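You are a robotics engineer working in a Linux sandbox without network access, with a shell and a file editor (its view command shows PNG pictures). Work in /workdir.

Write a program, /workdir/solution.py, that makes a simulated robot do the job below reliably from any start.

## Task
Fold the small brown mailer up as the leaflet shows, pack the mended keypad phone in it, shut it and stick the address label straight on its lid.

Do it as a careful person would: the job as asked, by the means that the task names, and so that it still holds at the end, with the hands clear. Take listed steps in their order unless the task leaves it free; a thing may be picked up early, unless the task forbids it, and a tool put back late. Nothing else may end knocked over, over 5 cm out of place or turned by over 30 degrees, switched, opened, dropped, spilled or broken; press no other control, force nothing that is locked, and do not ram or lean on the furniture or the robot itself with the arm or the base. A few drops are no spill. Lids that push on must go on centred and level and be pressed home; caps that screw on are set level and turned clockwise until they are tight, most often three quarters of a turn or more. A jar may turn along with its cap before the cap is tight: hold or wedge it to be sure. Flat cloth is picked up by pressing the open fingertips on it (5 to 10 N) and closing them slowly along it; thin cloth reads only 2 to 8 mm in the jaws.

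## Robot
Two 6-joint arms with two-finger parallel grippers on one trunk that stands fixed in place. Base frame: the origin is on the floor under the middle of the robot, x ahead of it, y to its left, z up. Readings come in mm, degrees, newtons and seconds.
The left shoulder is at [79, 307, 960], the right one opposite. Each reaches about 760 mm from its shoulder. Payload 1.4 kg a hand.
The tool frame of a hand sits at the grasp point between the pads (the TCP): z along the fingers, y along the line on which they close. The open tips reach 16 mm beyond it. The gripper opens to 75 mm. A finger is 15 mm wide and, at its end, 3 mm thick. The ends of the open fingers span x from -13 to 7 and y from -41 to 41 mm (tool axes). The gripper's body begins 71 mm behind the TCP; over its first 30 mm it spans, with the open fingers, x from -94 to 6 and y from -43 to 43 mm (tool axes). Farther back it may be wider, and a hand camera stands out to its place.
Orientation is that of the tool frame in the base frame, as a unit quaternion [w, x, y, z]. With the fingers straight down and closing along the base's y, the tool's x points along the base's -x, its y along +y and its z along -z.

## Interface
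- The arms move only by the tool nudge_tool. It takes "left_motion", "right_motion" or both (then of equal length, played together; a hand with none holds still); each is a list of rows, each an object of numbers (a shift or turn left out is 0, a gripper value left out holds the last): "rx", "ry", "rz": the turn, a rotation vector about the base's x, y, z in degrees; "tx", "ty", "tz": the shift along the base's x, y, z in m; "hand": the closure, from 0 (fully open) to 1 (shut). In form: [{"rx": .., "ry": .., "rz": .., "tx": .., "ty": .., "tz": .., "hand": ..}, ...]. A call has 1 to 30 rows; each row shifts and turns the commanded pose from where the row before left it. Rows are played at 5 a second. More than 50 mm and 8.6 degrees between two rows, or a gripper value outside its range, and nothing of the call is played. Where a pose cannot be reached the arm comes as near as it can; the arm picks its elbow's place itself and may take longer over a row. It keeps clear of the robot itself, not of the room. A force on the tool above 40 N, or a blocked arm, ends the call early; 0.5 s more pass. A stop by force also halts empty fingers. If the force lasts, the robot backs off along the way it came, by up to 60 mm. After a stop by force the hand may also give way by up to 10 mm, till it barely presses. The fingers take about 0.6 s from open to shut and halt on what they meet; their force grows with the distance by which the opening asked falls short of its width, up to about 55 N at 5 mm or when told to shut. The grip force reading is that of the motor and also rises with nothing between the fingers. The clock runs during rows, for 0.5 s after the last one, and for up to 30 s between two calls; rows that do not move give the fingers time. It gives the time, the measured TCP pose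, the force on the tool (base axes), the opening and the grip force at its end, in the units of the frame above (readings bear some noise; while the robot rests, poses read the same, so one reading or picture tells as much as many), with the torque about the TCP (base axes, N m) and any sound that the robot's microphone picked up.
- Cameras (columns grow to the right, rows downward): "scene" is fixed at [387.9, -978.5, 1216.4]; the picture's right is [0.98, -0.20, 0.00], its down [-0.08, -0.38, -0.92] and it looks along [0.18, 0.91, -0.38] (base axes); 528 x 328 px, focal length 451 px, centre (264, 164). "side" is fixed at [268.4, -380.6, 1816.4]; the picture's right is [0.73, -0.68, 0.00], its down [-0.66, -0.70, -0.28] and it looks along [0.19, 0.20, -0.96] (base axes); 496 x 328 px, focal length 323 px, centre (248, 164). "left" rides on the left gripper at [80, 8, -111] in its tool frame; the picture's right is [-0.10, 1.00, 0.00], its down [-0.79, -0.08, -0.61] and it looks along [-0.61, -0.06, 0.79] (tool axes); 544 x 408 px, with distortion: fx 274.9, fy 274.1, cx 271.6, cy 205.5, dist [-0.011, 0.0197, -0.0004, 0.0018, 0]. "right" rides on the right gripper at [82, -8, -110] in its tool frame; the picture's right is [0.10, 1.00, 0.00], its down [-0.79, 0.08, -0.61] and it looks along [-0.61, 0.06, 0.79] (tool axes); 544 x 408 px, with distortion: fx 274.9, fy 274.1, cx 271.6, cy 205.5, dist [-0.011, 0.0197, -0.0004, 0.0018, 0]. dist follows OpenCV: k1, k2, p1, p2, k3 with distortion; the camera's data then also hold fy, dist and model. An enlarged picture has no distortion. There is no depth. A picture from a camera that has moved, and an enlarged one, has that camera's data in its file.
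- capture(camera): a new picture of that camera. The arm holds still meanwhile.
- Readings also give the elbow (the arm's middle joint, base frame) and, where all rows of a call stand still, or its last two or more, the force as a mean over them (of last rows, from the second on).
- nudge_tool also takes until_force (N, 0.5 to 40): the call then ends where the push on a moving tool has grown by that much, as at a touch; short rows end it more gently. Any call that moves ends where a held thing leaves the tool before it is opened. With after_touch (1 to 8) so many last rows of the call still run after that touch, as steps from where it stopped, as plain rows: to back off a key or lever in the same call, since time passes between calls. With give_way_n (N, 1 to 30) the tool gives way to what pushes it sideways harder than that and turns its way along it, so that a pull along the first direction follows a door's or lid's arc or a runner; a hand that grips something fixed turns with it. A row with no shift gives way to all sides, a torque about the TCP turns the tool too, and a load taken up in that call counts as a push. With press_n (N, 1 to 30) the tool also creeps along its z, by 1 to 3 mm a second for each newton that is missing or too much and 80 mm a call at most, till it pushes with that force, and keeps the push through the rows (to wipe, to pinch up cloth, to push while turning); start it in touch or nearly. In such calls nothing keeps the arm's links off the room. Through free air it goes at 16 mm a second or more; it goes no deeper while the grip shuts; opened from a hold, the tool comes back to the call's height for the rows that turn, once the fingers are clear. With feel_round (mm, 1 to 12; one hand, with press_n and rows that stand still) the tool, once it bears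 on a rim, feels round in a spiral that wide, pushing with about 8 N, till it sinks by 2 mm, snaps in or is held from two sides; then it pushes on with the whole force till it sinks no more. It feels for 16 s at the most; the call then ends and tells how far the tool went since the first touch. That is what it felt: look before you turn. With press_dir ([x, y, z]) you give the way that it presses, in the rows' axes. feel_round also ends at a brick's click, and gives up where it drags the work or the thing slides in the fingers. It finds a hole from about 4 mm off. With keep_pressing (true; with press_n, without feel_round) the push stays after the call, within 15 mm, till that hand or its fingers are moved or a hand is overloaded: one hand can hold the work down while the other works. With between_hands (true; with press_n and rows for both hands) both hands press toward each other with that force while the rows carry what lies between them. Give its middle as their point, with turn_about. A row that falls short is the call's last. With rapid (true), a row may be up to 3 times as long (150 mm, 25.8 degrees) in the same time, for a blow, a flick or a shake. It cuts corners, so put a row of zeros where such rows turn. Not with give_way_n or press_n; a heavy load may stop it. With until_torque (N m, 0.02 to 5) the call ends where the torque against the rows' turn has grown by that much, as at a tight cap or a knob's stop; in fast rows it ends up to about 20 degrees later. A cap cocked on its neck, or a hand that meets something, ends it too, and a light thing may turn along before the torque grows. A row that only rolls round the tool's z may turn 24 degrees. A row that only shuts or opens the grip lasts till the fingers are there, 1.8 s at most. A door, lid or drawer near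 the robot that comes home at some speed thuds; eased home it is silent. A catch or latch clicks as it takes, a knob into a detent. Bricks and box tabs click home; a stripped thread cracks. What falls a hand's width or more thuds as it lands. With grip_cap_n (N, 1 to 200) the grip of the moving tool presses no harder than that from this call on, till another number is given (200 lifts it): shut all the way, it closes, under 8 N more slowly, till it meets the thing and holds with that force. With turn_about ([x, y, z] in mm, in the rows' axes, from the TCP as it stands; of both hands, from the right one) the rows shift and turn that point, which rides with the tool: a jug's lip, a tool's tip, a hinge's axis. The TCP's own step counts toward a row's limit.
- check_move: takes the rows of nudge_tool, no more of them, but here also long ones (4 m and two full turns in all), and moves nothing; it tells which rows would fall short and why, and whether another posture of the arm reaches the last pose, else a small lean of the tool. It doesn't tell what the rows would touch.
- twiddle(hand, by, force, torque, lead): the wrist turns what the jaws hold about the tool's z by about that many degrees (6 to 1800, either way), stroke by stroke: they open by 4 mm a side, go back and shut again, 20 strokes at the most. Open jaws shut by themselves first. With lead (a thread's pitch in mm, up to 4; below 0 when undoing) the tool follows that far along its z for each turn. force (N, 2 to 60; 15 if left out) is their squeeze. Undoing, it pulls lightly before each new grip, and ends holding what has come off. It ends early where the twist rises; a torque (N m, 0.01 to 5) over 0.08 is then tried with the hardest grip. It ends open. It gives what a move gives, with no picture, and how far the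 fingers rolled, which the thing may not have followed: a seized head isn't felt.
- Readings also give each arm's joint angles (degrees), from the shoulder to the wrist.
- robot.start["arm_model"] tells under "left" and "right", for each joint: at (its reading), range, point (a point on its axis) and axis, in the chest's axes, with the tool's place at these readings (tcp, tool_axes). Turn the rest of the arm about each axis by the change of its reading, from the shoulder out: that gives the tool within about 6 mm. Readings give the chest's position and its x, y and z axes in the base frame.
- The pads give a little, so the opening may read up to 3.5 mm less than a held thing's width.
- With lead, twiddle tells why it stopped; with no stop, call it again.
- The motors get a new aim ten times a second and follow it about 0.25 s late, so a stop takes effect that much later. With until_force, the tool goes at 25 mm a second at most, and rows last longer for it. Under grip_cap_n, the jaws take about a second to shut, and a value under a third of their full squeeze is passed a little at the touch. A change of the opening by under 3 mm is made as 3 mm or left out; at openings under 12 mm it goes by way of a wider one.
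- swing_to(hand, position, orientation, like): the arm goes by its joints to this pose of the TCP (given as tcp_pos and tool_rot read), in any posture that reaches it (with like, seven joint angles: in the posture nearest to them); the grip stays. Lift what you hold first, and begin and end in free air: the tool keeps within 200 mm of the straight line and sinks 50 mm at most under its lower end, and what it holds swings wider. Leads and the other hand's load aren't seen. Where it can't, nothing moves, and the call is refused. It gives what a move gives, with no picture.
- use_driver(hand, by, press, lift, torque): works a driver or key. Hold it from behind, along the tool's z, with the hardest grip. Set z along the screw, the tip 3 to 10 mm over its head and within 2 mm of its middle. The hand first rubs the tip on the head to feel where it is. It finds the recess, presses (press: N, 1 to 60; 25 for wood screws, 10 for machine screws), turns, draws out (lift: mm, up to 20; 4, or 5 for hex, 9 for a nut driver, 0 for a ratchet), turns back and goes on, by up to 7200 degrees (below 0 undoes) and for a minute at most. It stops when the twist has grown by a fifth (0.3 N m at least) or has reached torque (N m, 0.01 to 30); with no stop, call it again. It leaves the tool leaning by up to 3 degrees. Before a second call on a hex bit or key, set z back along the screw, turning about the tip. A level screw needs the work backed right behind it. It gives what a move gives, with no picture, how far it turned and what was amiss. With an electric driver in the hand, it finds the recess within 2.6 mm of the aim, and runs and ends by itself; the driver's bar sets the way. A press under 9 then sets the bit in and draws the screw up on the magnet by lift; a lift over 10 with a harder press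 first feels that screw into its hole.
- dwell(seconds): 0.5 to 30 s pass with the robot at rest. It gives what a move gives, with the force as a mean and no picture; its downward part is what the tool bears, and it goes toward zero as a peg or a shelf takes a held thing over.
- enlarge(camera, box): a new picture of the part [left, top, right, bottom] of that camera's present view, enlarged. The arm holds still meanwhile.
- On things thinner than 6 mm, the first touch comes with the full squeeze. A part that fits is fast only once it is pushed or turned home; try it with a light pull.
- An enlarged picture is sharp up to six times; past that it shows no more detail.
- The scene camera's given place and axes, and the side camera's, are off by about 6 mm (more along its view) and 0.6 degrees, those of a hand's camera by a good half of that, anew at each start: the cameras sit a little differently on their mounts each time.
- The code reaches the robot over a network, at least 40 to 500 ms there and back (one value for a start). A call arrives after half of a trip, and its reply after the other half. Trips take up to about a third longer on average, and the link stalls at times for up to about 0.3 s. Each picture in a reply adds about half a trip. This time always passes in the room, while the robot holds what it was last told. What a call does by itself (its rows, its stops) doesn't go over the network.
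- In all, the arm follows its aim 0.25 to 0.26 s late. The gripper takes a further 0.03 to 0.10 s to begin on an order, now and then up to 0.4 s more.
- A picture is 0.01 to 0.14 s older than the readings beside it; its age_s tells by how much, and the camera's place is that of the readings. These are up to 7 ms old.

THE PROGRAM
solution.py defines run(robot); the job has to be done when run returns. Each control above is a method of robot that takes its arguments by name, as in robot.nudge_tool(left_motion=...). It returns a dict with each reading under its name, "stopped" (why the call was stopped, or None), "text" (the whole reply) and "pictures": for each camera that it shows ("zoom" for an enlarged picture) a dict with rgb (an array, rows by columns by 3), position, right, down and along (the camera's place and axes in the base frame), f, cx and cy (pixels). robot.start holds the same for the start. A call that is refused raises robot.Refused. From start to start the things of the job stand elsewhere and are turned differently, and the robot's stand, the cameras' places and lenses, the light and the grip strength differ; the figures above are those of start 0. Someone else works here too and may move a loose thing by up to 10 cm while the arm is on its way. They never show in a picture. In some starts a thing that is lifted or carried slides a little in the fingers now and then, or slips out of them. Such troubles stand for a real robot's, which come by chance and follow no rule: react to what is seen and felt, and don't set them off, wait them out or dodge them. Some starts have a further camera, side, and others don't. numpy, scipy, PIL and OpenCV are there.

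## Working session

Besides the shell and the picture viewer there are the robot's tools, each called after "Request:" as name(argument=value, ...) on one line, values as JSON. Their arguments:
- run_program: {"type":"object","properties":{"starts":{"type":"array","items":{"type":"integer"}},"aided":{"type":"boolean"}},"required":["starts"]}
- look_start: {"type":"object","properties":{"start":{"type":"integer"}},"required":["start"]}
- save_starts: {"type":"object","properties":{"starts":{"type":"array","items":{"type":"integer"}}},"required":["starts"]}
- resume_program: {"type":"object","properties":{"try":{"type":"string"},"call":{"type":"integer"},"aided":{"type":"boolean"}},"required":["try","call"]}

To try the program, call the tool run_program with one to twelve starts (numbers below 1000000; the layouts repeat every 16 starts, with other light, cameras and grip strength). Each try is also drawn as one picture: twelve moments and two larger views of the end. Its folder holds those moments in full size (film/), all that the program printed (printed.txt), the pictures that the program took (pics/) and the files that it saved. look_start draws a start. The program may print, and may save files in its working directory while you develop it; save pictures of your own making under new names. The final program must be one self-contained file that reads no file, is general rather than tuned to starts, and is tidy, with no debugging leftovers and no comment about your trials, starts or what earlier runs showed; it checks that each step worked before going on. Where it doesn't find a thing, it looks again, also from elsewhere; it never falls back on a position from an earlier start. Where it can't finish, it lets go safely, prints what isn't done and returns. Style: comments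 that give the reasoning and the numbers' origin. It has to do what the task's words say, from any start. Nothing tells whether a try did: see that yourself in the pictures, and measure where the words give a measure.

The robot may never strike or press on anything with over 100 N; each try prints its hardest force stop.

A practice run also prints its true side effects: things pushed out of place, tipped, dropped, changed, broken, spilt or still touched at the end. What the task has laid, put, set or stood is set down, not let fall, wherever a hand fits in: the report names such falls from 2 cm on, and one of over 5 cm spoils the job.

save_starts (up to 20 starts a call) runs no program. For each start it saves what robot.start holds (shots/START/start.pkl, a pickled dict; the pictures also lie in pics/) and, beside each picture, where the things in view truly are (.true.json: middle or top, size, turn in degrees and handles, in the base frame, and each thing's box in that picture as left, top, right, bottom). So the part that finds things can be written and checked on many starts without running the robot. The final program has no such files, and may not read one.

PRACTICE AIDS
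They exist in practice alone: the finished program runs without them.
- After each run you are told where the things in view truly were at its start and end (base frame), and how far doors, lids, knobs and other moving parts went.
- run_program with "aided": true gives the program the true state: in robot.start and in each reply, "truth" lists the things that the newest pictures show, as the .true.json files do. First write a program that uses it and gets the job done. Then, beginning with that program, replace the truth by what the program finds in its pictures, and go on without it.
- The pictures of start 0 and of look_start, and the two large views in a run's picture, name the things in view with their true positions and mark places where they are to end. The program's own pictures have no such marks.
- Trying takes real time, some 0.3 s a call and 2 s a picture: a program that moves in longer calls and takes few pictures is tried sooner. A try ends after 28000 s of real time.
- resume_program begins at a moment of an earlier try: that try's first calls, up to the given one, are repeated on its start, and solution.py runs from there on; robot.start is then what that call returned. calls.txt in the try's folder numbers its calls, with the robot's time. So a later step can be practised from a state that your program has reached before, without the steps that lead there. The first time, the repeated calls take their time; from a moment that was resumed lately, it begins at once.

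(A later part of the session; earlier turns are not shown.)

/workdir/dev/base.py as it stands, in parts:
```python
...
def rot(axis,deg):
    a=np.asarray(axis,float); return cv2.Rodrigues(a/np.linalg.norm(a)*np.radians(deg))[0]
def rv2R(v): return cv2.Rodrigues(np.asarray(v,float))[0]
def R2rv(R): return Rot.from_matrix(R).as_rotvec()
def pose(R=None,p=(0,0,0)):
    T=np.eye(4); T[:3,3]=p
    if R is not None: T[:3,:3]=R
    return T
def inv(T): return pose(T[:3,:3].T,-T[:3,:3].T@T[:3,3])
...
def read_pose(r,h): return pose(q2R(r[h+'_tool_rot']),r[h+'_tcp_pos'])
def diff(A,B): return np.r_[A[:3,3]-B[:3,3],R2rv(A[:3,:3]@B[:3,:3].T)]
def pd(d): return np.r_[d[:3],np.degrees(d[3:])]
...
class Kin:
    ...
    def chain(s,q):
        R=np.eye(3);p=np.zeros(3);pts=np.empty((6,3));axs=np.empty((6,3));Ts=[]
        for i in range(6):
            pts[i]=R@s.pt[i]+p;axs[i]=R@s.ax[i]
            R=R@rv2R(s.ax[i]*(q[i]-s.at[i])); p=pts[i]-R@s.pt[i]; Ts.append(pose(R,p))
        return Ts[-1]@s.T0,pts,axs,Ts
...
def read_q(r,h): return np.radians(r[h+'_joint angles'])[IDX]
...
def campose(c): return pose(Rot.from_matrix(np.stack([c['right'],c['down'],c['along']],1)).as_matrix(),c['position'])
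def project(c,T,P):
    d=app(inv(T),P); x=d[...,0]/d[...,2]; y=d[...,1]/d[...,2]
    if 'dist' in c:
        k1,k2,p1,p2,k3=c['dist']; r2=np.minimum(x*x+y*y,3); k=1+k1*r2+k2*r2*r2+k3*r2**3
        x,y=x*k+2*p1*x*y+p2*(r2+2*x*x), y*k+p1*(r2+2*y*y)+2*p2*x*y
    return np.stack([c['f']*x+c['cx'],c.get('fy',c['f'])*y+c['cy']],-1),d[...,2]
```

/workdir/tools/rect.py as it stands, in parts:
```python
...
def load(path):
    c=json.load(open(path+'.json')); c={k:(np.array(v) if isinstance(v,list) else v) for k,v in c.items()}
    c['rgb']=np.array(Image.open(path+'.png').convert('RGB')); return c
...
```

```bash
cd /workdir; ls runs; cat runs/*_start10/printed.txt | head -24
```

```text
002_start5
003_start5
004_start0
005_start10
005_start13
005_start14
left [-0.1 -0.9  5.6 -1.4 -0.1 -0.3] [-0.2 -1.2  0.8 -0.5 -0.9 -0.6] [ 0.4 -0.1  0.4 -0.1 -0.1 -0. ] None
left [-1.8  1.3 -4.9  0.6  1.8 -0.5] [-0.3  1.4 -1.   1.2 -1.  -0.6] [ 0.4  0.4  0.2  0.1 -0.  -0. ] None
left [-0.  -0.7  1.3 -1.   0.   0.7] [-0.3 -0.5  0.1 -0.1 -0.6  0.5] [ 0.1 -0.4 -0.1 -0.1 -0.  -0. ] None
left [ 3.1 -4.8 -0.9 -0.   0.6 -0.5] [-0.5  1.3 -1.3 -0.1 -0.8 -0.9] [ 0.2  0.2  0.   0.  -0.1  0. ] None
left [-0.7  2.8  3.3  0.4 -1.   0.7] [-0.  -1.4  1.2 -0.5  0.9  0.6] [-0.4  0.  -0.2  0.  -0.  -0.1] None
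left [-0.9  2.1 -5.5  0.5  1.2  0.3] [ 0.   0.7  0.7 -0.7  0.9  0.4] [-0.1  0.  -0.   0.   0.  -0.1] None
left [-6.2  3.6 -1.2  0.2  0.8 -0.3] [-0.2 -0.7  0.9  0.7 -0.3 -0.4] [ 0.   0.1  0.4  0.  -0.  -0. ] None
left [ 0.1 -0.2  0.6  0.7  0.9  0.4] [ 0.5  0.8 -0.9  0.9  0.8  0.7] [ 0.1 -0.2  0.3 -0.1  0.  -0. ] None
left [-2.1  1.7  1.5  0.7 -1.  -0.6] [ 0.2 -1.2  0.9 -0.3  0.8 -0.6] [-0.   0.1  0.  -0.   0.1 -0. ] None
left [ 0.6 -0.4  7.  -1.1 -0.5 -0.4] [-0.1 -1.3  0.8 -0.5 -0.4 -0.6] [-0.  -0.1  0.4 -0.1  0.1  0. ] None
left [-1.3 -0.4  1.2  0.7  0.8 -0.4] [ 0.1  0.8 -1.2  1.4 -0.4 -0.3] [-0.   0.3  0.2  0.   0.   0. ] None
left [-2.2  2.3  1.5  0.6 -1.   0.6] [ 0.2 -1.4  1.3 -0.6  1.   0.5] [ 0.3  0.   0.1 -0.  -0.2  0.1] None
left [ 0.5  1.1  1.9  0.2  1.  -0.7] [-0.6  0.6 -1.3  1.7 -0.8 -1.1] [-0.2 -0.3 -0.4 -0.   0.1 -0. ] None
left [ 6.8  0.4  4.3  0.4 -0.9  0.7] [-0.2  0.4 -1.3  0.   0.7  0.3] [ 0.1  0.1 -0.   0.  -0.1  0. ] None
left [-2.1  4.4  2.9 -0.9 -0.2 -0.5] [-0.4 -2.   2.2 -1.1 -0.6 -0.8] [ 0.  -0.4  0.2 -0.  -0.1 -0.1] None
left [-0.3  2.4 -3.2  1.4  0.4 -0.7] [ 0.1  0.9 -0.7  1.1  0.6 -0.6] [ 0.3  0.   0.  -0.1 -0.1 -0. ] None
left [-3.5  0.8  3.2  0.7 -0.5  0.1] [ 0.3 -1.5  1.2 -0.5  0.7  0.5] [-0.3  0.2  0.2 -0.   0.1  0. ] None
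left [-1.5  0.   2.2 -0.8 -0.1 -0.6] [-0.  -1.   0.8 -0.6 -0.5 -0.7] [-0.1 -0.2  0.3 -0.1 -0.   0.1] None
left [-2.1  0.6  3.8 -0.7  0.3 -0.6] [ 0.  -1.2  0.6 -0.3 -0.5 -0.6] [-0.3 -0.  -0.   0.   0.1 -0.1] None
left [-2.6 -0.   3.   0.2 -0.8 -0. ] [ 0.7 -0.6  0.4  0.2  0.7  0.6] [ 0.3 -0.   0.1 -0.1 -0.1  0.1] None
left [-1.4  1.5  9.3  0.4 -0.7 -1.1] [ 0.3 -1.  -0.6  1.3  0.7 -0.8] [-0.3 -0.   0.1 -0.  -0.1 -0. ] None
left [-1.3 -0.   0.1  0.9  1.2 -0.9] [ 0.   1.1 -1.6  1.8 -0.5 -0.8] [0.2 0.1 0.1 0.  0.1 0. ] None
left [ 3.1 -6.3 -0.2 -0.3 -0.4  0.1] [ 0.3  1.  -1.1 -0.3  0.2  0.5] [-0.4 -0.2  0.2 -0.   0.1 -0.1] None
left [-1.7  3.   4.5 -0.  -1.1 -0. ] [ 0.1 -1.6  1.3 -0.3  0.7  0.1] [ 0.2 -0.3  0.4 -0.1 -0.1 -0. ] None
```

```bash
cd /workdir; cat > dev/blank.py <<'E'
from base import *
from scipy.optimize import least_squares
# right half of the outline, from the front notch to the tuck flap's middle
HALF=[(0,-91),(5.5,-92.5),(9.5,-96.5),(11,-102),(90.8,-102),(90.8,-100.3),(114,-98.7),(140,-84.5),(140,-60.5),(137,-57.3),
      (137,-55.3),(142,-55.3),(142,-51.3),(194.3,-48.2),(194.3,-38),(196.3,-36.5),(196.3,-20.5),(194.3,-19),(194.3,19),(196.3,20.5),(196.3,36.5),(194.3,38),(194.3,48.2),(142,51.3),(142,55.3),(137,55.3),
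      (137,57.3),(140,60.5),(140,84.5),(114,98.7),(90.8,100.3),(90.8,102),(83,102.3),(83,105),(89,106.5),(100,114),(110,126),(117,139),(121,149),(121,186),(83,199.5),(83,207),(77.5,207),(77.5,228.5),(76,236),(71.6,242.6),(65,247),(57.5,248.5),(0,248.5)]
OUT=np.array(HALF+[(-x,y) for x,y in HALF[-2:0:-1]])
def samples(poly,step=4,closed=True):
    P=[];N=[]
    for a,b in zip(poly,np.roll(poly,-1,0)):
        L=np.linalg.norm(b-a)
        if L<5: continue
        t=(b-a)/L; n=max(1,int(L/step))
        for k in range(n): P.append(a+(b-a)*(k+.5)/n);N.append([t[1],-t[0]])
    return np.array(P),np.array(N)
def brown(rgb):
    f=rgb.astype(np.float32)+4
    return np.log(f[...,0]/f[...,2])
def bil(img,uv):
    return cv2.remap(img,uv[...,0].astype(np.float32),uv[...,1].astype(np.float32),cv2.INTER_LINEAR,borderMode=cv2.BORDER_REPLICATE)
def fit_cam(c,Tc,off=0.5,ret=False,outline=None):
    """Tc: camera pose in the blank frame (top face z=0)"""
    P,N=samples(OUT if outline is None else outline); P3=np.c_[P,0*P[:,0]]; Q3=np.c_[P+N,0*P[:,0]]; T3=np.c_[P+N[:,::-1]*[-1,1],0*P[:,0]]
    rgb=c['rgb'].astype(np.float32); H,W=rgb.shape[:2]
    B=cv2.GaussianBlur(brown(c['rgb']),(0,0),0.7); lum=cv2.GaussianBlur(rgb.mean(2),(0,0),1)
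    dark=cv2.morphologyEx((rgb.max(2)<60).astype(np.uint8),cv2.MORPH_OPEN,np.ones((5,5))); dark=cv2.dilate(dark,np.ones((9,9))).astype(np.float32)
    D=cv2.GaussianBlur(rgb[...,0]-rgb[...,2],(0,0),0.6)
    for rng_ in (40,25,12,6,4,3,3):
        uv,z=project(c,Tc,P3); t=project(c,Tc,T3)[0]-uv; t/=np.linalg.norm(t,axis=1)[:,None]; n=t[:,::-1]*[1,-1]
        n*=np.sign(((project(c,Tc,Q3)[0]-uv)*n).sum(1))[:,None]
        ok=(z>20)&(uv[:,0]>4)&(uv[:,0]<W-4)&(uv[:,1]>4)&(uv[:,1]<H-4)
        s=np.arange(-rng_-1,rng_+1.01,0.25); pts=uv[:,None]+s[None,:,None]*n[:,None]-off
        pr=bil(D,pts); g=(pr[:,:-8]-pr[:,8:]); g=g*(bil(dark,pts)[:,4:-4]<0.5); sm=s[4:-4]
        k=g.argmax(1); gm=g.max(1); w=np.clip(g-0.6*gm[:,None],0,None)*(np.abs(sm[None]-sm[k][:,None])<2.5); d=(w*sm).sum(1)/(w.sum(1)+1e-9)
        ok&=(gm>12)&(bil(dark,(uv+d[:,None]*n)[None])[0]<0.1)
        tgt=uv+d[:,None]*n
        def res(x): return ((project(c,Tc@pose(rv2R(x[3:]/200),x[:3]),P3[ok])[0]-tgt[ok])*n[ok]).sum(1)
        r=least_squares(res,np.zeros(6),loss='cauchy',f_scale=max(0.4,rng_/8))
        Tc=Tc@pose(rv2R(r.x[3:]/200),r.x[:3])
    e=res(r.x*0)
    if ret: return Tc,P[ok],N[ok],e,np.abs(((project(c,Tc,Q3)[0]-uv)*n).sum(1))[ok]
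    return Tc,np.median(np.abs(e)),ok.sum()
E
cat > tools/pnp.py <<'E'
import sys; sys.path.insert(0,'/workdir/dev')
from blank import *
out={}
for s in (10,14,13):
    L=pickle.load(open(f'runs/005_start{s}/log.pkl','rb')); m=[t for t in L['start']['truth'] if t['name']=='small brown mailer'][0]
    M=pose(rot([0,0,1],m['yaw']),np.array(m['centre'][:2]+[742.5]))
    rows=[];allres=[]
    for e in L['log']:
        c=e['pic']; Tr=campose(c); Tc,P,N,res,sc=fit_cam(c,inv(M)@Tr,ret=True); Tt=M@Tc
        h=e['h']; X=inv(Tr)@read_pose(e['r'],h)
        rows.append(dict(h=h,Tc=Tc,Tr=Tr,tcp=read_pose(e['r'],h),q=read_q(e['r'],h),qc=e['qc'],med=np.median(abs(res)),n=len(res),P=P,N=N,res=res/sc))
        if s==10 and len(rows)%3==0: print(h,len(res),'%.2f'%np.median(abs(res)),pd(diff(Tt@X,Tr@X)),np.degrees(rows[-1]['q']))
    out[s]=dict(rows=rows,M=M,am=L['start']['arm_model'])
pickle.dump(out,open('view/pnp.pkl','wb'))
E
time python3 tools/pnp.py
```

```text
left 200 0.16 [ 1.9 -1.4 -5.  -1.5 -0.4  2.6] [ 49.7  29.1  91.   57.7 109.7  -2.7]
left 300 0.13 [ 4.1 -3.9  1.2 -1.5 -0.1  1.9] [-19.  -31.7 131.5  75.7  57.1 -61.4]
left 238 0.12 [ 2.9 -3.1  1.8 -0.9  0.4  1.9] [  9.8  14.1 106.3  51.7  59.1 -16.3]
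left 215 0.17 [ 5.1  1.4 -0.3 -0.8  0.1  2.3] [ 21.7  17.1 110.3  41.6  74.9  47.8]
left 254 0.14 [ 5.3  0.  -2.7 -0.9  0.   2.5] [52.5 20.1 88.5 62.7 95.9 51.2]
left 264 0.13 [ 4.9  0.1 -2.1 -1.3  0.   2.3] [ 53.1  10.3 108.5  49.7 104.5  42.8]
left 238 0.18 [ 5.2 -0.2 -2.7 -0.6 -0.4  2.3] [37.5 39.  72.8 68.  90.2 38.9]
left 259 0.16 [ 4.8  0.1 -2.5 -0.9 -0.5  2.4] [40.4 22.3 99.3 54.8 96.8 41.8]
left 237 0.14 [-0.  -3.4 -0.6 -0.9  0.1  2.5] [ 26.6  17.   96.7  59.9  78.6 -38.5]
left 257 0.13 [-0.5 -5.   0.6 -0.9  0.2  2.2] [ 16.   15.5  89.8  67.   72.9 -53.9]
right 234 0.11 [ 4.3 -5.7  1.5 -2.  -2.3  3.2] [ 36.6  13.4 117.2  28.3  76.6 -40.1]
right 285 0.14 [-1.  -6.7  1.5 -2.7 -1.5  3. ] [ 68.   -6.8 121.4  51.3 114.1  39. ]
right 244 0.14 [-2.3 -6.5 -0.1 -0.5 -1.7  3.7] [27.4 42.1 67.2 76.9 69.6 24.9]
right 232 0.12 [ 0.7 -6.5  1.6 -1.5 -1.4  3.7] [43.3 39.8 75.2 60.9 86.6  7.3]
right 264 0.15 [ 0.3 -6.9  1.7 -1.2 -1.4  3.5] [32.5 36.2 66.4 74.6 80.6  3.3]
right 263 0.17 [-5.1 -5.1 -0.5 -1.4 -1.9  3.4] [40.4 32.2 84.2 53.3 76.5 61.1]
right 273 0.15 [-6.7 -3.7 -3.3 -2.4 -2.3  3. ] [ 51.6   6.6 114.   32.7  90.6  78.6]
right 263 0.15 [-3.3 -6.1 -0.3 -2.2 -1.7  3.5] [ 50.3  14.2 101.9  49.9  92.8  37.7]
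right 291 0.14 [-2.  -7.2 -1.1 -2.  -1.9  3.2] [ 27.8   2.9 111.2  47.5  76.4   7.1]
right 288 0.15 [-2.2 -4.5  1.9 -2.5 -0.8  3.2] [ 66.2  25.5  85.2  67.6 116.   53.2]
real	0m10.394s
user	0m10.053s
sys	0m0.516s
```

```bash
cd /workdir; cat > tools/fitarm.py <<'E'
import sys; sys.path.insert(0,'/workdir/dev')
from blank import *
np.set_printoptions(precision=2)
out=pickle.load(open('view/pnp.pkl','rb'))
# rough link masses (kg) and centres, in the pose of the arm model
def grav(K,q):
    T,pts,axs,Ts=K.chain(q)
    ms=[(1,1.47,(pts[1]+pts[2])/2),(2,0.98,(pts[2]+pts[3])/2),(3,0.47,pts[4]),(4,0.40,pts[5]),(5,0.55,app(T,[-45,0,-110]))]
    tau=np.zeros(6)
    for i in range(6):
        for j,m,p in ms:
            if j>=i: tau[i]+=axs[i]@np.cross((p-pts[i])/1000,[0,0,-9.81*m])
    return tau
for s,o in out.items():
    K={h:Kin(o['am'][h]) for h in HANDS}; rows=[r for r in o['rows'] if r['med']<0.25 and r['n']>120]
    for r in rows:
        r['qf']=K[r['h']].ik(r['tcp'],r['q'],clip=False)[0]; r['X']=inv(r['tcp'])@r['Tr']; r['g']=grav(K[r['h']],r['qf']); r['dir']=np.clip((r['qc']-r['qf'])/np.radians([.3,.8,.8,.5,.6,.5]),-1,1)
    X={h:pose(Rot.from_matrix([r['X'][:3,:3] for r in rows if r['h']==h]).mean().as_matrix(),np.mean([r['X'][:3,3] for r in rows if r['h']==h],0)) for h in HANDS}
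    for name,use in (('off',(1,0,0,0,0)),('off+cam',(1,1,0,0,0)),('+grav',(1,1,1,0,0)),('+dir',(1,1,1,1,0)),('+gsign',(1,1,1,1,1))):
        def res(x,prior=True):
            M=pose(rot([0,0,1],x[2]),[x[0],x[1],0]); M=o['M']@M; R=[]
            for r in rows:
                p=x[3:].reshape(2,5,6)[HANDS.index(r['h'])]*np.array(use)[:,None]
                q=r['qf']+np.radians(p[0]+p[2]*r['g']+p[3]*r['dir']+p[4]*np.tanh(r['g']/0.1))
                T=K[r['h']].fk(q); C=T@X[r['h']]@pose(rv2R(np.radians(p[1,3:])),p[1,:3])
                d=diff(M@r['Tc']@inv(X[r['h']]),C@inv(X[r['h']])); R.append(np.r_[d[:3],np.degrees(d[3:])*3])
            R=np.array(R)
            return np.r_[R.ravel(),x[3:]*0.1,x[:3]] if prior else R
        f=least_squares(res,np.zeros(63),loss='soft_l1',max_nfev=12); R=res(f.x,False)
        print(s,name,len(rows),'rms',np.sqrt((R**2).mean(0))/[1,1,1,3,3,3],'blank',f.x[:3])
        if name in('+grav','+gsign'):
            for i in range(2): print('    ',*[f.x[3:].reshape(2,5,6)[i][k] for k in range(5) if use[k]])
print(X)
print(np.array([r['g'] for r in rows[::6]]))
E
time python3 tools/fitarm.py
```

```text
10 off 60 rms [2.54 2.22 1.47 0.2  0.2  0.19] blank [-3.41  1.68  0.58]
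10 off+cam 60 rms [0.76 0.58 0.97 0.17 0.15 0.2 ] blank [ 3.84 -0.26 -0.12]
10 +grav 60 rms [0.62 0.6  0.93 0.15 0.13 0.19] blank [ 2.79  0.06 -0.04]
     [-0.25 -0.62 -0.13 -1.03 -0.66  1.99] [-0.68  2.7   4.75 -0.31  0.19 -0.01] [ 0.    0.05  0.17  0.39 -0.62 -3.21]
     [ 0.26 -0.09 -0.85 -0.37  1.33 -3.73] [-1.52 -1.19 -5.31  0.04 -0.3  -0.17] [ 0.    0.    0.24  0.37 -0.27 -0.83]
10 +dir 60 rms [0.68 0.57 0.9  0.18 0.15 0.17] blank [-0.39  0.17  0.18]
10 +gsign 60 rms [0.46 0.45 0.87 0.14 0.12 0.13] blank [ 2.69 -0.09 -0.  ]
     [-0.26 -0.35  0.03 -1.22 -0.61  2.08] [-0.72  2.8   4.28 -0.3   0.16 -0.04] [-0.    0.06  0.14  0.1  -1.86 -0.78] [-0.14 -0.13 -0.02  0.   -0.01  0.01] [ 0.   -0.35  0.03  0.29  0.22 -7.78]
     [ 0.3  -0.01 -0.62 -0.33  1.35 -3.75] [-1.59 -1.34 -5.57  0.01 -0.31 -0.12] [ 0.    0.    0.31  0.21 -1.43 -0.21] [-0.14 -0.01 -0.02 -0.05 -0.04 -0.03] [-0.   -0.01 -0.62  0.08  0.22 -2.06]
14 off 60 rms [1.8  1.8  1.17 0.17 0.2  0.2 ] blank [-8.46  9.19  2.21]
14 off+cam 60 rms [0.79 0.76 1.39 0.14 0.16 0.18] blank [-10.98   5.87   2.44]
14 +grav 60 rms [0.74 0.61 0.87 0.12 0.15 0.18] blank [-11.17   5.29   2.47]
     [-2.32 -0.89 -2.6   2.24 -0.17  0.37] [-0.38 -1.33 -3.44 -0.04 -0.16  0.14] [ 0.    0.11  0.61  0.7   0.09 -2.37]
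     [ 1.91 -1.12  2.01 -3.76  0.09  2.95] [ 0.96 -2.12 -1.37  0.08 -0.84  0.53] [ 0.    0.07 -0.21  0.52  0.24 -2.58]
14 +dir 60 rms [0.55 0.41 0.81 0.13 0.15 0.14] blank [-10.79   4.69   2.41]
14 +gsign 60 rms [0.53 0.42 0.8  0.13 0.13 0.13] blank [-10.54   4.59   2.39]
     [-2.21 -0.39 -1.26  1.59 -0.13  0.42] [-0.4  -1.   -3.44 -0.07 -0.2   0.13] [ 0.    0.11  0.6   0.5  -1.54 -0.32] [-0.14 -0.11 -0.05 -0.03 -0.02 -0.04] [-0.   -0.39 -1.26  0.74  0.31 -3.24]
     [ 1.88 -0.49  1.1  -3.92  0.08  3.  ] [ 0.99 -1.81 -2.4  -0.01 -0.87  0.55] [-0.    0.06 -0.21  0.35 -0.38 -0.4 ] [-0.15  0.   -0.05 -0.01  0.01 -0.02] [-0.   -0.49  1.1   0.09  0.18 -4.11]
13 off 59 rms [0.78 1.33 1.25 0.24 0.2  0.18] blank [ 4.29 -2.9  -1.18]
13 off+cam 59 rms [0.75 0.66 1.07 0.2  0.19 0.19] blank [ 1.94 -5.2  -0.7 ]
13 +grav 59 rms [0.67 0.57 1.05 0.16 0.17 0.18] blank [ 0.94 -4.95 -0.62]
     [ 1.48 -0.7   0.27 -0.55  2.81 -0.51] [-0.23 -1.57 -1.7  -0.05 -0.47  0.69] [ 0.    0.06  0.04  0.74 -0.04 -1.92]
     [-1.28 -0.08  0.57  0.97 -1.54 -0.2 ] [ 0.07 -1.53  2.43 -0.13 -0.03 -0.47] [-0.    0.01  0.08  0.65 -0.06 -2.04]
13 +dir 59 rms [0.51 0.38 1.04 0.14 0.14 0.17] blank [ 0.71 -4.4  -0.59]
13 +gsign 59 rms [0.45 0.38 1.04 0.15 0.13 0.16] blank [ 0.84 -4.37 -0.61]
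     [ 1.44 -0.28  0.04 -0.6   2.83 -0.58] [-0.16 -1.23 -1.77 -0.04 -0.45  0.63] [ 0.    0.05  0.07  0.39 -0.91 -0.27] [-0.17 -0.11 -0.03 -0.03 -0.03 -0.04] [ 0.   -0.28  0.04  0.14  0.13 -2.83]
     [-1.4  -0.04 -0.43  1.09 -1.5  -0.29] [-0.02 -1.71  2.96 -0.18 -0.04 -0.37] [ 0.    0.02  0.34  0.11 -0.27 -0.54] [-0.15 -0.03 -0.04 -0.17  0.01 -0.03] [-0.   -0.04 -0.43  0.37  0.06 -6.46]
{'left': array([[  -0.1 ,   -0.79,   -0.61,   80.73],
       [   1.  ,   -0.08,   -0.06,    7.94],
       [   0.  ,   -0.61,    0.79, -110.56],
       [   0.  ,    0.  ,    0.  ,    1.  ]]), 'right': array([[   0.1 ,   -0.79,   -0.61,   80.45],
       [   1.  ,    0.08,    0.06,   -7.98],
       [   0.  ,   -0.61,    0.79, -111.13],
       [   0.  ,    0.  ,    0.  ,    1.  ]])}
[[ 0.   10.2   4.52 -0.09 -0.07 -0.  ]
 [ 0.    8.52  4.65  0.01  0.21  0.  ]
 [ 0.    4.95  5.06  0.59  0.18 -0.  ]
 [ 0.    8.53  4.53 -0.05 -0.18 -0.  ]
 [ 0.    7.05  4.96  0.41 -0.08  0.  ]
 [ 0.    6.57  4.56  0.05  0.24  0.  ]
 [ 0.    8.3   4.6   0.08  0.16  0.  ]
 [ 0.    5.64  4.66  0.56  0.15  0.  ]
 [ 0.    6.83  4.86  0.46  0.09  0.  ]
 [ 0.    5.88  4.74  0.43 -0.23 -0.  ]]
real	1m52.703s
user	2m7.532s
sys	0m0.126s
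```

```bash
cd /workdir; cat > tools/outl.py <<'E'
import sys; sys.path.insert(0,'/workdir/dev')
from blank import *
np.set_printoptions(precision=2)
out=pickle.load(open('view/pnp.pkl','rb'))
import collections
acc=collections.defaultdict(list)
A=OUT;B=np.roll(OUT,-1,0)
for s,o in out.items():
    for r in o['rows']:
        if r['med']>0.25: continue
        cam=r['Tc'][:3,3]
        for p,n,e in zip(r['P'],r['N'],r['res']):
            p2=np.array([abs(p[0]),p[1]])
            t=np.clip(((p2-A)*(B-A)).sum(1)/((B-A)**2).sum(1),0,1); k=np.argmin(np.linalg.norm(A+t[:,None]*(B-A)-p2,axis=1))
            facing=(cam[:2]-p)@n/cam[2]
            acc[k].append((-e,facing,p[0]))
for k in sorted(acc):
    a=np.array(acc[k]); f=lambda m: '%5.2f(%d)'%(np.median(a[m,0]),m.sum()) if m.sum()>3 else '   -'
    print(A[k],B[k],'away',f(a[:,1]<0),'facing',f(a[:,1]>0.15),'L',f(a[:,2]<0),'R',f(a[:,2]>0))
E
python3 tools/outl.py; python3 - <<'E'
import sys; sys.path.insert(0,'/workdir/dev')
from blank import *
from PIL import Image
L=pickle.load(open('/workdir/runs/005_start14/log.pkl','rb'))
ims=[L['log'][i]['pic']['rgb'] for i in (1,4,33,40)]
Image.fromarray(np.vstack([np.hstack(ims[:2]),np.hstack(ims[2:])])).save('/workdir/view/a.png')
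E
```

```text
[  0. -91.] [  5.5 -92.5] away  0.13(94) facing  0.09(199) L  0.09(169) R  0.10(169)
[  5.5 -92.5] [  9.5 -96.5] away  0.08(98) facing  0.14(202) L  0.09(168) R  0.14(154)
[  9.5 -96.5] [  11. -102.] away  0.09(118) facing  0.21(154) L  0.16(149) R  0.10(148)
[  11. -102.] [  90.8 -102. ] away  0.01(1813) facing  0.01(3131) L  0.00(3066) R  0.01(2777)
[  90.8 -100.3] [114.  -98.7] away -0.29(453) facing -0.21(798) L -0.25(830) R -0.24(620)
[114.  -98.7] [140.  -84.5] away -0.14(916) facing -0.13(789) L -0.12(1137) R -0.17(835)
[140.  -84.5] [140.  -60.5] away  0.03(1398) facing  0.03(271) L  0.03(986) R  0.03(730)
[137.  -55.3] [142.  -55.3] away -0.19(49) facing -0.16(207) L -0.11(144) R -0.22(136)
[142.  -51.3] [194.3 -48.2] away  0.18(507) facing  0.38(2840) L  0.33(2015) R  0.36(1626)
[194.3 -48.2] [194.3 -38. ] away  0.34(449) facing  0.02(54) L  0.27(286) R  0.35(221)
[196.3 -36.5] [196.3 -20.5] away  0.24(903) facing  0.40(109) L  0.22(571) R  0.26(453)
[194.3 -19. ] [194.3  19. ] away  0.05(2057) facing -0.02(273) L  0.03(1292) R  0.05(1072)
[196.3  20.5] [196.3  36.5] away  0.09(922) facing  0.10(112) L  0.09(567) R  0.09(487)
[194.3  38. ] [194.3  48.2] away  0.01(475) facing  0.00(59) L  0.01(289) R  0.01(255)
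[194.3  48.2] [142.   51.3] away  0.24(3694) facing  0.28(70) L  0.25(2018) R  0.24(1780)
[142.   55.3] [137.   55.3] away -0.17(283) facing -0.14(5) L -0.20(156) R -0.11(139)
[140.   60.5] [140.   84.5] away -0.19(1424) facing -0.03(312) L -0.14(955) R -0.17(859)
[140.   84.5] [114.   98.7] away -0.12(2043) facing -0.22(56) L -0.13(1074) R -0.12(1060)
[114.   98.7] [ 90.8 100.3] away -0.41(1497) facing -0.28(10) L -0.40(766) R -0.41(751)
[ 90.8 102. ] [ 83.  102.3] away -1.24(183) facing    - L -1.31(90) R -1.21(97)
[ 83. 105.] [ 89.  106.5] away -0.66(10) facing -0.65(129) L -0.68(69) R -0.69(76)
[ 89.  106.5] [100. 114.] away  0.07(113) facing  0.27(753) L  0.24(432) R  0.24(453)
[100. 114.] [110. 126.] away -0.33(175) facing -0.19(679) L -0.24(433) R -0.22(450)
[110. 126.] [117. 139.] away -0.68(243) facing -0.48(556) L -0.56(429) R -0.56(448)
[117. 139.] [121. 149.] away -0.53(208) facing -0.22(296) L -0.34(282) R -0.32(297)
[121. 149.] [121. 186.] away -0.09(1773) facing  0.09(516) L -0.03(1213) R -0.00(1240)
[121. 186.] [ 83.  199.5] away  0.47(2470) facing  0.45(20) L  0.48(1230) R  0.46(1260)
[ 83.  199.5] [ 83. 207.] away -0.69(146) facing  0.21(68) L -0.62(115) R -0.63(119)
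[ 83. 207.] [ 77.5 207. ] away -0.70(218) facing    - L -0.72(104) R -0.66(114)
[ 77.5 207. ] [ 77.5 228.5] away -0.04(683) facing  0.13(368) L  0.00(552) R -0.00(594)
[ 77.5 228.5] [ 76. 236.] away -0.53(161) facing -0.62(49) L -0.57(105) R -0.55(115)
[ 76. 236.] [ 71.6 242.6] away -0.84(193) facing -1.07(13) L -0.96(103) R -0.82(113)
[ 71.6 242.6] [ 65. 247.] away -0.92(209) facing    - L -1.00(100) R -0.84(112)
[ 65. 247.] [ 57.5 248.5] away -0.54(212) facing    - L -0.59(100) R -0.51(112)
[ 57.5 248.5] [  0.  248.5] away -0.07(2801) facing    - L -0.07(1358) R -0.08(1443)
```

View /workdir/view/a.png

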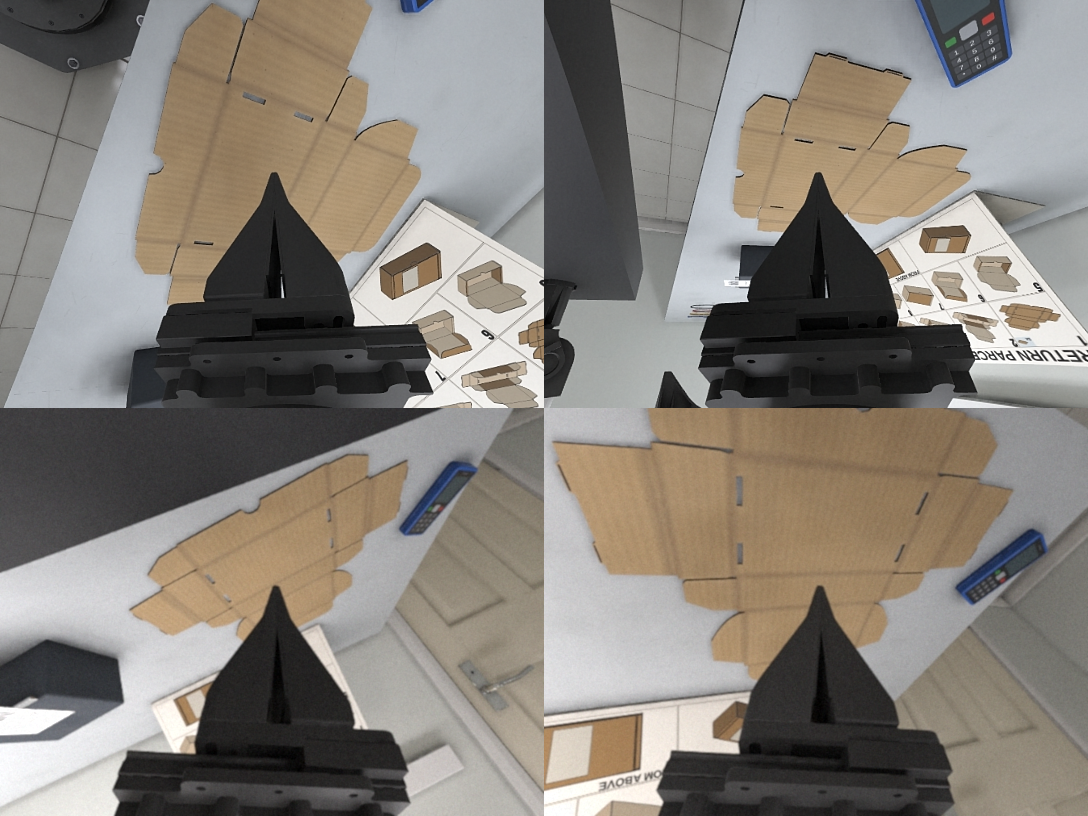

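```bash
cd /workdir; cat > tools/fric.py <<'E'
import sys; sys.path.insert(0,'/workdir/dev')
from blank import *
np.set_printoptions(precision=2)
def grav(K,q):
    T,pts,axs,Ts=K.chain(q)
    ms=[(1,1.47,(pts[1]+pts[2])/2),(2,0.98,(pts[2]+pts[3])/2),(3,0.47,pts[4]),(4,0.40,pts[5]),(5,0.55,app(T,[-45,0,-110]))]
    tau=np.zeros(6)
    for i in range(6):
        for j,m,p in ms:
            if j>=i: tau[i]+=axs[i]@np.cross((p-pts[i])/1000,[0,0,-9.81*m])
    return tau
for s in (10,14,13):
    L=pickle.load(open(f'runs/005_start{s}/log.pkl','rb'))
    for h in HANDS:
        K=Kin(L['start']['arm_model'][h]); rows=[e for e in L['log'] if e['h']==h]
        Q=np.array([K.ik(read_pose(e['r'],h),read_q(e['r'],h))[0] for e in rows]); QC=np.array([e['qc'] for e in rows])
        tau=np.array([(K.jac(q)[1]*np.array([1e-3]*3+[1]*3)[:,None]).T@np.r_[e['r'][h+'_ft_force'],e['r'][h+'_ft_torque']] for q,e in zip(Q,rows)])
        G=np.array([grav(K,q) for q in Q])
        E=QC-Q
        print(s,h,'kp',np.array([np.polyfit(E[:,i],tau[:,i],1)[0] for i in range(6)]),'corr',np.array([np.corrcoef(E[:,i],tau[:,i])[0,1] for i in range(6)]))
        # direction at the end of each straight move
        D=[]
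        for k in range(1,len(rows)):
            d=diff(rows[k]['cmd'],rows[k-1]['cmd']); T=rows[k]['cmd']; Tp=pose(rv2R(-d[3:]*.3)@T[:3,:3],T[:3,3]-d[:3]*.3); Tp2=pose(rv2R(-d[3:]*.02)@T[:3,:3],T[:3,3]-d[:3]*.02)
            a=QC[k]-K.ik(Tp,QC[k])[0]; b=QC[k]-K.ik(Tp2,QC[k])[0]
            D.append(np.sign(a)*(np.abs(a)>np.radians(2.5))*(np.sign(a)==np.sign(b)))
        D=np.array(D); o=''
        for i in range(6):
            m=D[:,i]!=0; g=G[1:][m,i]; gm=g.mean(); g=g-gm
            A=np.c_[np.ones(m.sum()),D[m,i],g,D[m,i]*g] if i in(1,2) else np.c_[np.ones(m.sum()),D[m,i]]
            x=np.linalg.lstsq(A,np.degrees(E[1:][m,i]),rcond=None)[0]; o+=' J%d %s sd %.2f'%(i+1,x,np.std(A@x-np.degrees(E[1:][m,i])))
        print('   ',o)
E
python3 tools/fric.py
```

```text
10 left kp [-24.98  32.35 -92.35  58.85   4.03  -3.35] corr [-0.33  0.88 -0.93  0.7   0.38 -0.18]
     J1 [-0.    0.19] sd 0.22 J2 [ 0.17  1.11 -0.02  0.11] sd 0.28 J3 [ 0.    1.11 -0.05  0.23] sd 0.35 J4 [-0.48  0.94] sd 0.28 J5 [-0.17  0.66] sd 0.13 J6 [0.12 0.53] sd 0.19
10 right kp [ -28.51   26.17 -102.51   31.95   -2.74   -6.36] corr [-0.25  0.7  -0.9   0.32 -0.25 -0.37]
     J1 [-0.01  0.15] sd 0.22 J2 [-0.14  1.09  0.01  0.13] sd 0.23 J3 [-0.22  0.9   0.52 -0.01] sd 0.43 J4 [-0.13  0.83] sd 0.35 J5 [-0.11  0.79] sd 0.21 J6 [-0.06  0.6 ] sd 0.19
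14 left kp [-49.77  30.1  -95.41  70.13  11.62  -7.21] corr [-0.51  0.94 -0.95  0.63  0.72 -0.38]
     J1 [0.08 0.19] sd 0.29 J2 [ 0.11  1.23 -0.01  0.14] sd 0.20 J3 [-0.36  1.12  0.35 -0.28] sd 0.37 J4 [-0.07  0.79] sd 0.33 J5 [-0.09  0.65] sd 0.18 J6 [0.18 0.67] sd 0.19
14 right kp [-20.33  22.83 -84.45  43.34   7.56  -8.4 ] corr [-0.38  0.62 -0.91  0.56  0.63 -0.62]
     J1 [-0.08  0.29] sd 0.20 J2 [ 0.01  0.89 -0.03  0.13] sd 0.22 J3 [-0.14  0.94 -0.08 -0.4 ] sd 0.29 J4 [-0.29  0.8 ] sd 0.25 J5 [0.1  0.67] sd 0.21 J6 [-0.27  0.71] sd 0.17
13 left kp [ -30.21   22.99 -100.23   58.04    3.22   -7.87] corr [-0.4   0.62 -0.93  0.6   0.33 -0.41]
     J1 [0.09 0.18] sd 0.17 J2 [ 0.1   0.87 -0.02  0.14] sd 0.17 J3 [-0.36  0.83  0.22  0.19] sd 0.21 J4 [-0.09  0.58] sd 0.28 J5 [0.05 0.61] sd 0.14 J6 [0.21 0.5 ] sd 0.19
13 right kp [  0.01  23.07 -82.58  27.57  -0.76  -4.73] corr [ 0.    0.75 -0.89  0.32 -0.08 -0.35]
     J1 [-0.3   0.23] sd 0.20 J2 [0.16 0.93 0.01 0.15] sd 0.27 J3 [-0.71  0.92  0.68 -0.04] sd 0.36 J4 [0.3  0.69] sd 0.29 J5 [-0.17  0.93] sd 0.23 J6 [-0.46  0.55] sd 0.23
```

```bash
cd /workdir; python3 - <<'E'
import re
s=open('dev/blank.py').read()
a=s.index('HALF=['); b=s.index('OUT=')
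s=s[:a]+'''HALF=[(0,-91.1),(5.6,-92.6),(9.6,-96.6),(11.1,-102),(90.8,-102),(90.8,-100),(114,-98.4),(140,-84.4),(140,-60.5),(137,-57.3),
      (137,-55.1),(142,-55.1),(142,-51.6),(194.3,-48.5),(194.3,-38),(196.4,-36.5),(196.4,-20.5),(194.3,-19),(194.3,19),(196.4,20.5),(196.4,36.5),(194.3,38),(194.3,48.5),(142,51.6),(142,55.1),(137,55.1),
      (137,57.3),(140,60.5),(140,84.4),(114,98.4),(90.8,100),(90.8,101.5),(83,101.5),(83,105.5),(89,106.8),(100,113.9),(109.6,126.3),(116.4,139.3),(121,149.3),(121,186.5),(82.4,200.2),(82.4,206.3),(77.5,206.3),(77.5,228.5),(75.2,235.8),(70.8,242),(64.6,246.2),(57.5,248.4),(0,248.4)]
'''+s[b:]
s=s.replace("    if ret: return Tc,","    fit_cam.info=r.jac.T@r.jac\n    if ret: return Tc,")
open('dev/blank.py','w').write(s)
s=open('tools/pnp.py').read().replace("res=res/sc))","res=res/sc,info=fit_cam.info))").replace("if s==10 and","if 0 and")
open('tools/pnp.py','w').write(s)
E
python3 tools/pnp.py
cat > tools/fitarm.py <<'E'
import sys; sys.path.insert(0,'/workdir/dev')
from blank import *
np.set_printoptions(precision=2)
out=pickle.load(open('view/pnp.pkl','rb'))
def grav(K,q):
    T,pts,axs,Ts=K.chain(q)
    ms=[(1,1.47,(pts[1]+pts[2])/2),(2,0.98,(pts[2]+pts[3])/2),(3,0.47,pts[4]),(4,0.40,pts[5]),(5,0.55,app(T,[-45,0,-110]))]
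    tau=np.zeros(6)
    for i in range(6):
        for j,m,p in ms:
            if j>=i: tau[i]+=axs[i]@np.cross((p-pts[i])/1000,[0,0,-9.81*m])
    return tau
for s,o in out.items():
    K={h:Kin(o['am'][h]) for h in HANDS}; rows=[r for r in o['rows'] if r['med']<0.25 and r['n']>120]
    for r in rows:
        r['qf']=K[r['h']].ik(r['tcp'],r['q'],clip=False)[0]; r['X']=inv(r['tcp'])@r['Tr']; r['g']=grav(K[r['h']],r['qf']); r['dir']=np.clip((r['qc']-r['qf'])/np.radians([.3,.8,.8,.5,.6,.5]),-1,1)
    X={h:pose(Rot.from_matrix([r['X'][:3,:3] for r in rows if r['h']==h]).mean().as_matrix(),np.mean([r['X'][:3,3] for r in rows if r['h']==h],0)) for h in HANDS}
    for name,use in (('off+cam',(1,1,0,0,0)),('+grav',(1,1,1,0,0)),('+dir',(1,1,1,1,0)),('+gsign',(1,1,1,1,1))):
        x=np.zeros(66); sig=np.r_[30,30,3,.003,.001,.001,np.tile(np.r_[[2]*6,3,3,3,.4,.4,.4,[.5*use[2]+1e-6]*6,[.2*use[3]+1e-6]*6,1e-6,1e-6,1e-6,[.2*use[4]+1e-6]*3],2)]; sig[4:6]=1e-6;sig[3]=1e-6
        for it in range(4):
            A=[];b=[];R=[];W=[]
            M=o['M']@pose(rot([0,0,1],x[2]),[x[0],x[1],0])
            for r in rows:
                k=HANDS.index(r['h']); p=x[6:].reshape(2,5,6)[k]; f=[1,None,r['g'],r['dir'],np.tanh(r['g']/.1)]
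                q=r['qf']+np.radians(p[0]+p[2]*f[2]+p[3]*f[3]+p[4]*f[4])
                T,J=K[r['h']].jac(q); Xc=X[r['h']]@pose(rv2R(np.radians(p[1,3:])),p[1,:3]); C=T@Xc; Cm=M@r['Tc']
                def local(J,p0):
                    return np.vstack([C[:3,:3].T@(J[:3]+np.cross(J[3:].T,C[:3,3]-p0).T),C[:3,:3].T@J[3:]*200])
                Jq=local(J,T[:3,3])*np.pi/180; Aj=np.zeros((6,66)); B=Aj[:,6+30*k:36+30*k]
                for n in (0,2,3,4): B[:,6*n:6*n+6]=Jq*f[n]
                B[:,6:12]=np.diag([1,1,1]+[200*np.pi/180]*3)
                JM=np.zeros((6,3));JM[:3,:2]=M[:3,:2];JM[5,2]=np.pi/180; Aj[:,:3]=-local(JM,M[:3,3])
                D=inv(C)@Cm; e=np.r_[D[:3,3],R2rv(D[:3,:3])*200]
                cov=np.linalg.inv(r['info'])*0.6**2+Jq@Jq.T*0.05**2+np.eye(6)*.1**2; Lw=np.linalg.inv(np.linalg.cholesky(cov))
                A.append(Lw@Aj);b.append(Lw@e); d=diff(Cm@inv(Xc),T); R.append(pd(d))
            A=np.vstack(A+[np.diag(1/sig)]);b=np.concatenate(b+[-x/sig]); x=x+np.linalg.lstsq(A,b,rcond=None)[0]
        R=np.array(R)
        print(s,name,len(rows),'chi %.2f'%np.sqrt(np.mean(b**2)),'rms',np.sqrt((R**2).mean(0)),'blank',x[:3])
        if name in('+dir','+gsign'):
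            for i in range(2): print('    ',*[x[6:].reshape(2,5,6)[i][k] for k in range(5) if use[k]])
E
time python3 tools/fitarm.py
```

```text
10 off+cam 60 chi 1.68 rms [0.82 0.65 1.07 0.17 0.15 0.19] blank [ 4.64  0.3  -0.18]
10 +grav 60 chi 1.57 rms [0.67 0.63 1.05 0.15 0.13 0.19] blank [ 4.11  0.53 -0.15]
10 +dir 60 chi 1.40 rms [0.55 0.51 0.99 0.14 0.13 0.15] blank [ 4.13  0.31 -0.13]
     [-0.12 -0.46  0.33 -1.01 -0.56  2.13] [-0.53  2.82  5.1  -0.25  0.09 -0.01] [ 0.    0.05  0.03  0.55 -0.56 -0.17] [-0.15 -0.12 -0.03 -0.02 -0.05  0.01]
     [ 0.16 -0.27 -1.5  -0.27  1.45 -3.62] [-2.23 -1.6  -5.48  0.03 -0.13 -0.17] [ 0.    0.02  0.37  0.31 -0.18 -0.06] [-0.15 -0.04 -0.06 -0.04 -0.06 -0.06]
10 +gsign 60 chi 1.37 rms [0.52 0.48 0.99 0.14 0.12 0.15] blank [ 4.15  0.34 -0.13]
     [-0.12 -0.46  0.36 -1.1  -0.55  2.13] [-0.52  2.75  5.19 -0.26  0.08 -0.01] [-0.    0.05  0.02  0.36 -1.16 -0.16] [-0.15 -0.11 -0.02 -0.01 -0.04  0.01] [ 0.   -0.    0.    0.21  0.12 -0.26]
     [ 0.16 -0.27 -1.39 -0.28  1.46 -3.62] [-2.24 -1.64 -5.42  0.02 -0.12 -0.16] [ 0.    0.02  0.35  0.3  -0.9  -0.06] [-0.15 -0.03 -0.05 -0.04 -0.06 -0.06] [-0.   -0.   -0.    0.05  0.15 -0.09]
14 off+cam 60 chi 1.82 rms [0.81 0.9  1.4  0.13 0.17 0.17] blank [-12.23   7.37   2.64]
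14 +grav 60 chi 1.54 rms [0.73 0.65 1.06 0.11 0.13 0.18] blank [-12.11   6.6    2.6 ]
14 +dir 60 chi 1.31 rms [0.54 0.5  0.99 0.11 0.12 0.13] blank [-12.14   6.61   2.6 ]
     [-2.49 -0.58 -1.56  2.19 -0.14  0.17] [-0.47 -0.65 -4.26 -0.03 -0.09 -0.06] [ 0.    0.09  0.4   0.65 -0.22 -0.09] [-0.14 -0.13 -0.04 -0.   -0.07 -0.05]
     [ 1.99 -0.57  2.27 -3.74  0.16  3.67] [-1.05 -2.2  -0.86  0.09 -0.32 -0.01] [-0.    0.02 -0.33  0.69  0.3  -0.06] [-0.17 -0.03 -0.07 -0.03 -0.02 -0.03]
14 +gsign 60 chi 1.29 rms [0.54 0.5  0.98 0.1  0.11 0.13] blank [-12.15   6.57   2.6 ]
     [-2.49 -0.59 -1.57  2.06 -0.11  0.18] [-0.51 -0.74 -4.16 -0.05 -0.1  -0.07] [ 0.    0.09  0.4   0.63 -1.24 -0.09] [-0.14 -0.12 -0.04 -0.   -0.06 -0.05] [ 0.   -0.   -0.    0.18  0.22 -0.14]
     [ 2.   -0.59  2.29 -3.77  0.15  3.67] [-1.06 -2.25 -0.8   0.09 -0.33 -0.01] [ 0.    0.02 -0.34  0.56 -0.47 -0.06] [-0.17 -0.02 -0.06 -0.03 -0.02 -0.03] [ 0.   -0.    0.    0.12  0.15 -0.1 ]
13 off+cam 59 chi 1.84 rms [0.79 0.88 1.17 0.19 0.19 0.17] blank [ 1.77 -3.88 -0.71]
13 +grav 59 chi 1.66 rms [0.68 0.69 1.14 0.17 0.16 0.17] blank [ 1.59 -4.32 -0.73]
13 +dir 59 chi 1.51 rms [0.54 0.51 1.09 0.16 0.15 0.16] blank [ 1.33 -4.14 -0.71]
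     [ 1.5  -0.56 -0.   -0.5   2.88 -1.28] [-1.38 -1.2  -1.41  0.   -0.12  0.04] [-0.    0.05  0.07  0.6  -0.2  -0.06] [-0.17 -0.09 -0.02 -0.03 -0.04 -0.06]
     [-1.45 -0.35 -0.19  1.32 -1.41 -0.49] [ 0.44 -2.21  3.26 -0.11 -0.1  -0.12] [-0.    0.05  0.19  0.63  0.23 -0.14] [-0.14 -0.08 -0.02 -0.09 -0.02 -0.05]
13 +gsign 59 chi 1.47 rms [0.51 0.51 1.09 0.15 0.14 0.16] blank [ 1.38 -4.12 -0.72]
     [ 1.5  -0.55 -0.22 -0.51  2.89 -1.29] [-1.37 -1.26 -1.31 -0.02 -0.12  0.04] [-0.    0.05  0.11  0.35 -0.99 -0.06] [-0.17 -0.09 -0.02 -0.03 -0.04 -0.06] [ 0.   -0.   -0.    0.15  0.17 -0.1 ]
     [-1.46 -0.35 -0.1   1.18 -1.4  -0.49] [ 0.47 -2.25  3.31 -0.12 -0.08 -0.11] [-0.    0.04  0.17  0.48 -0.58 -0.14] [-0.14 -0.07 -0.01 -0.09 -0.03 -0.05] [ 0.   -0.   -0.    0.25  0.16 -0.23]
real	0m1.658s
user	0m2.976s
sys	0m0.059s
```

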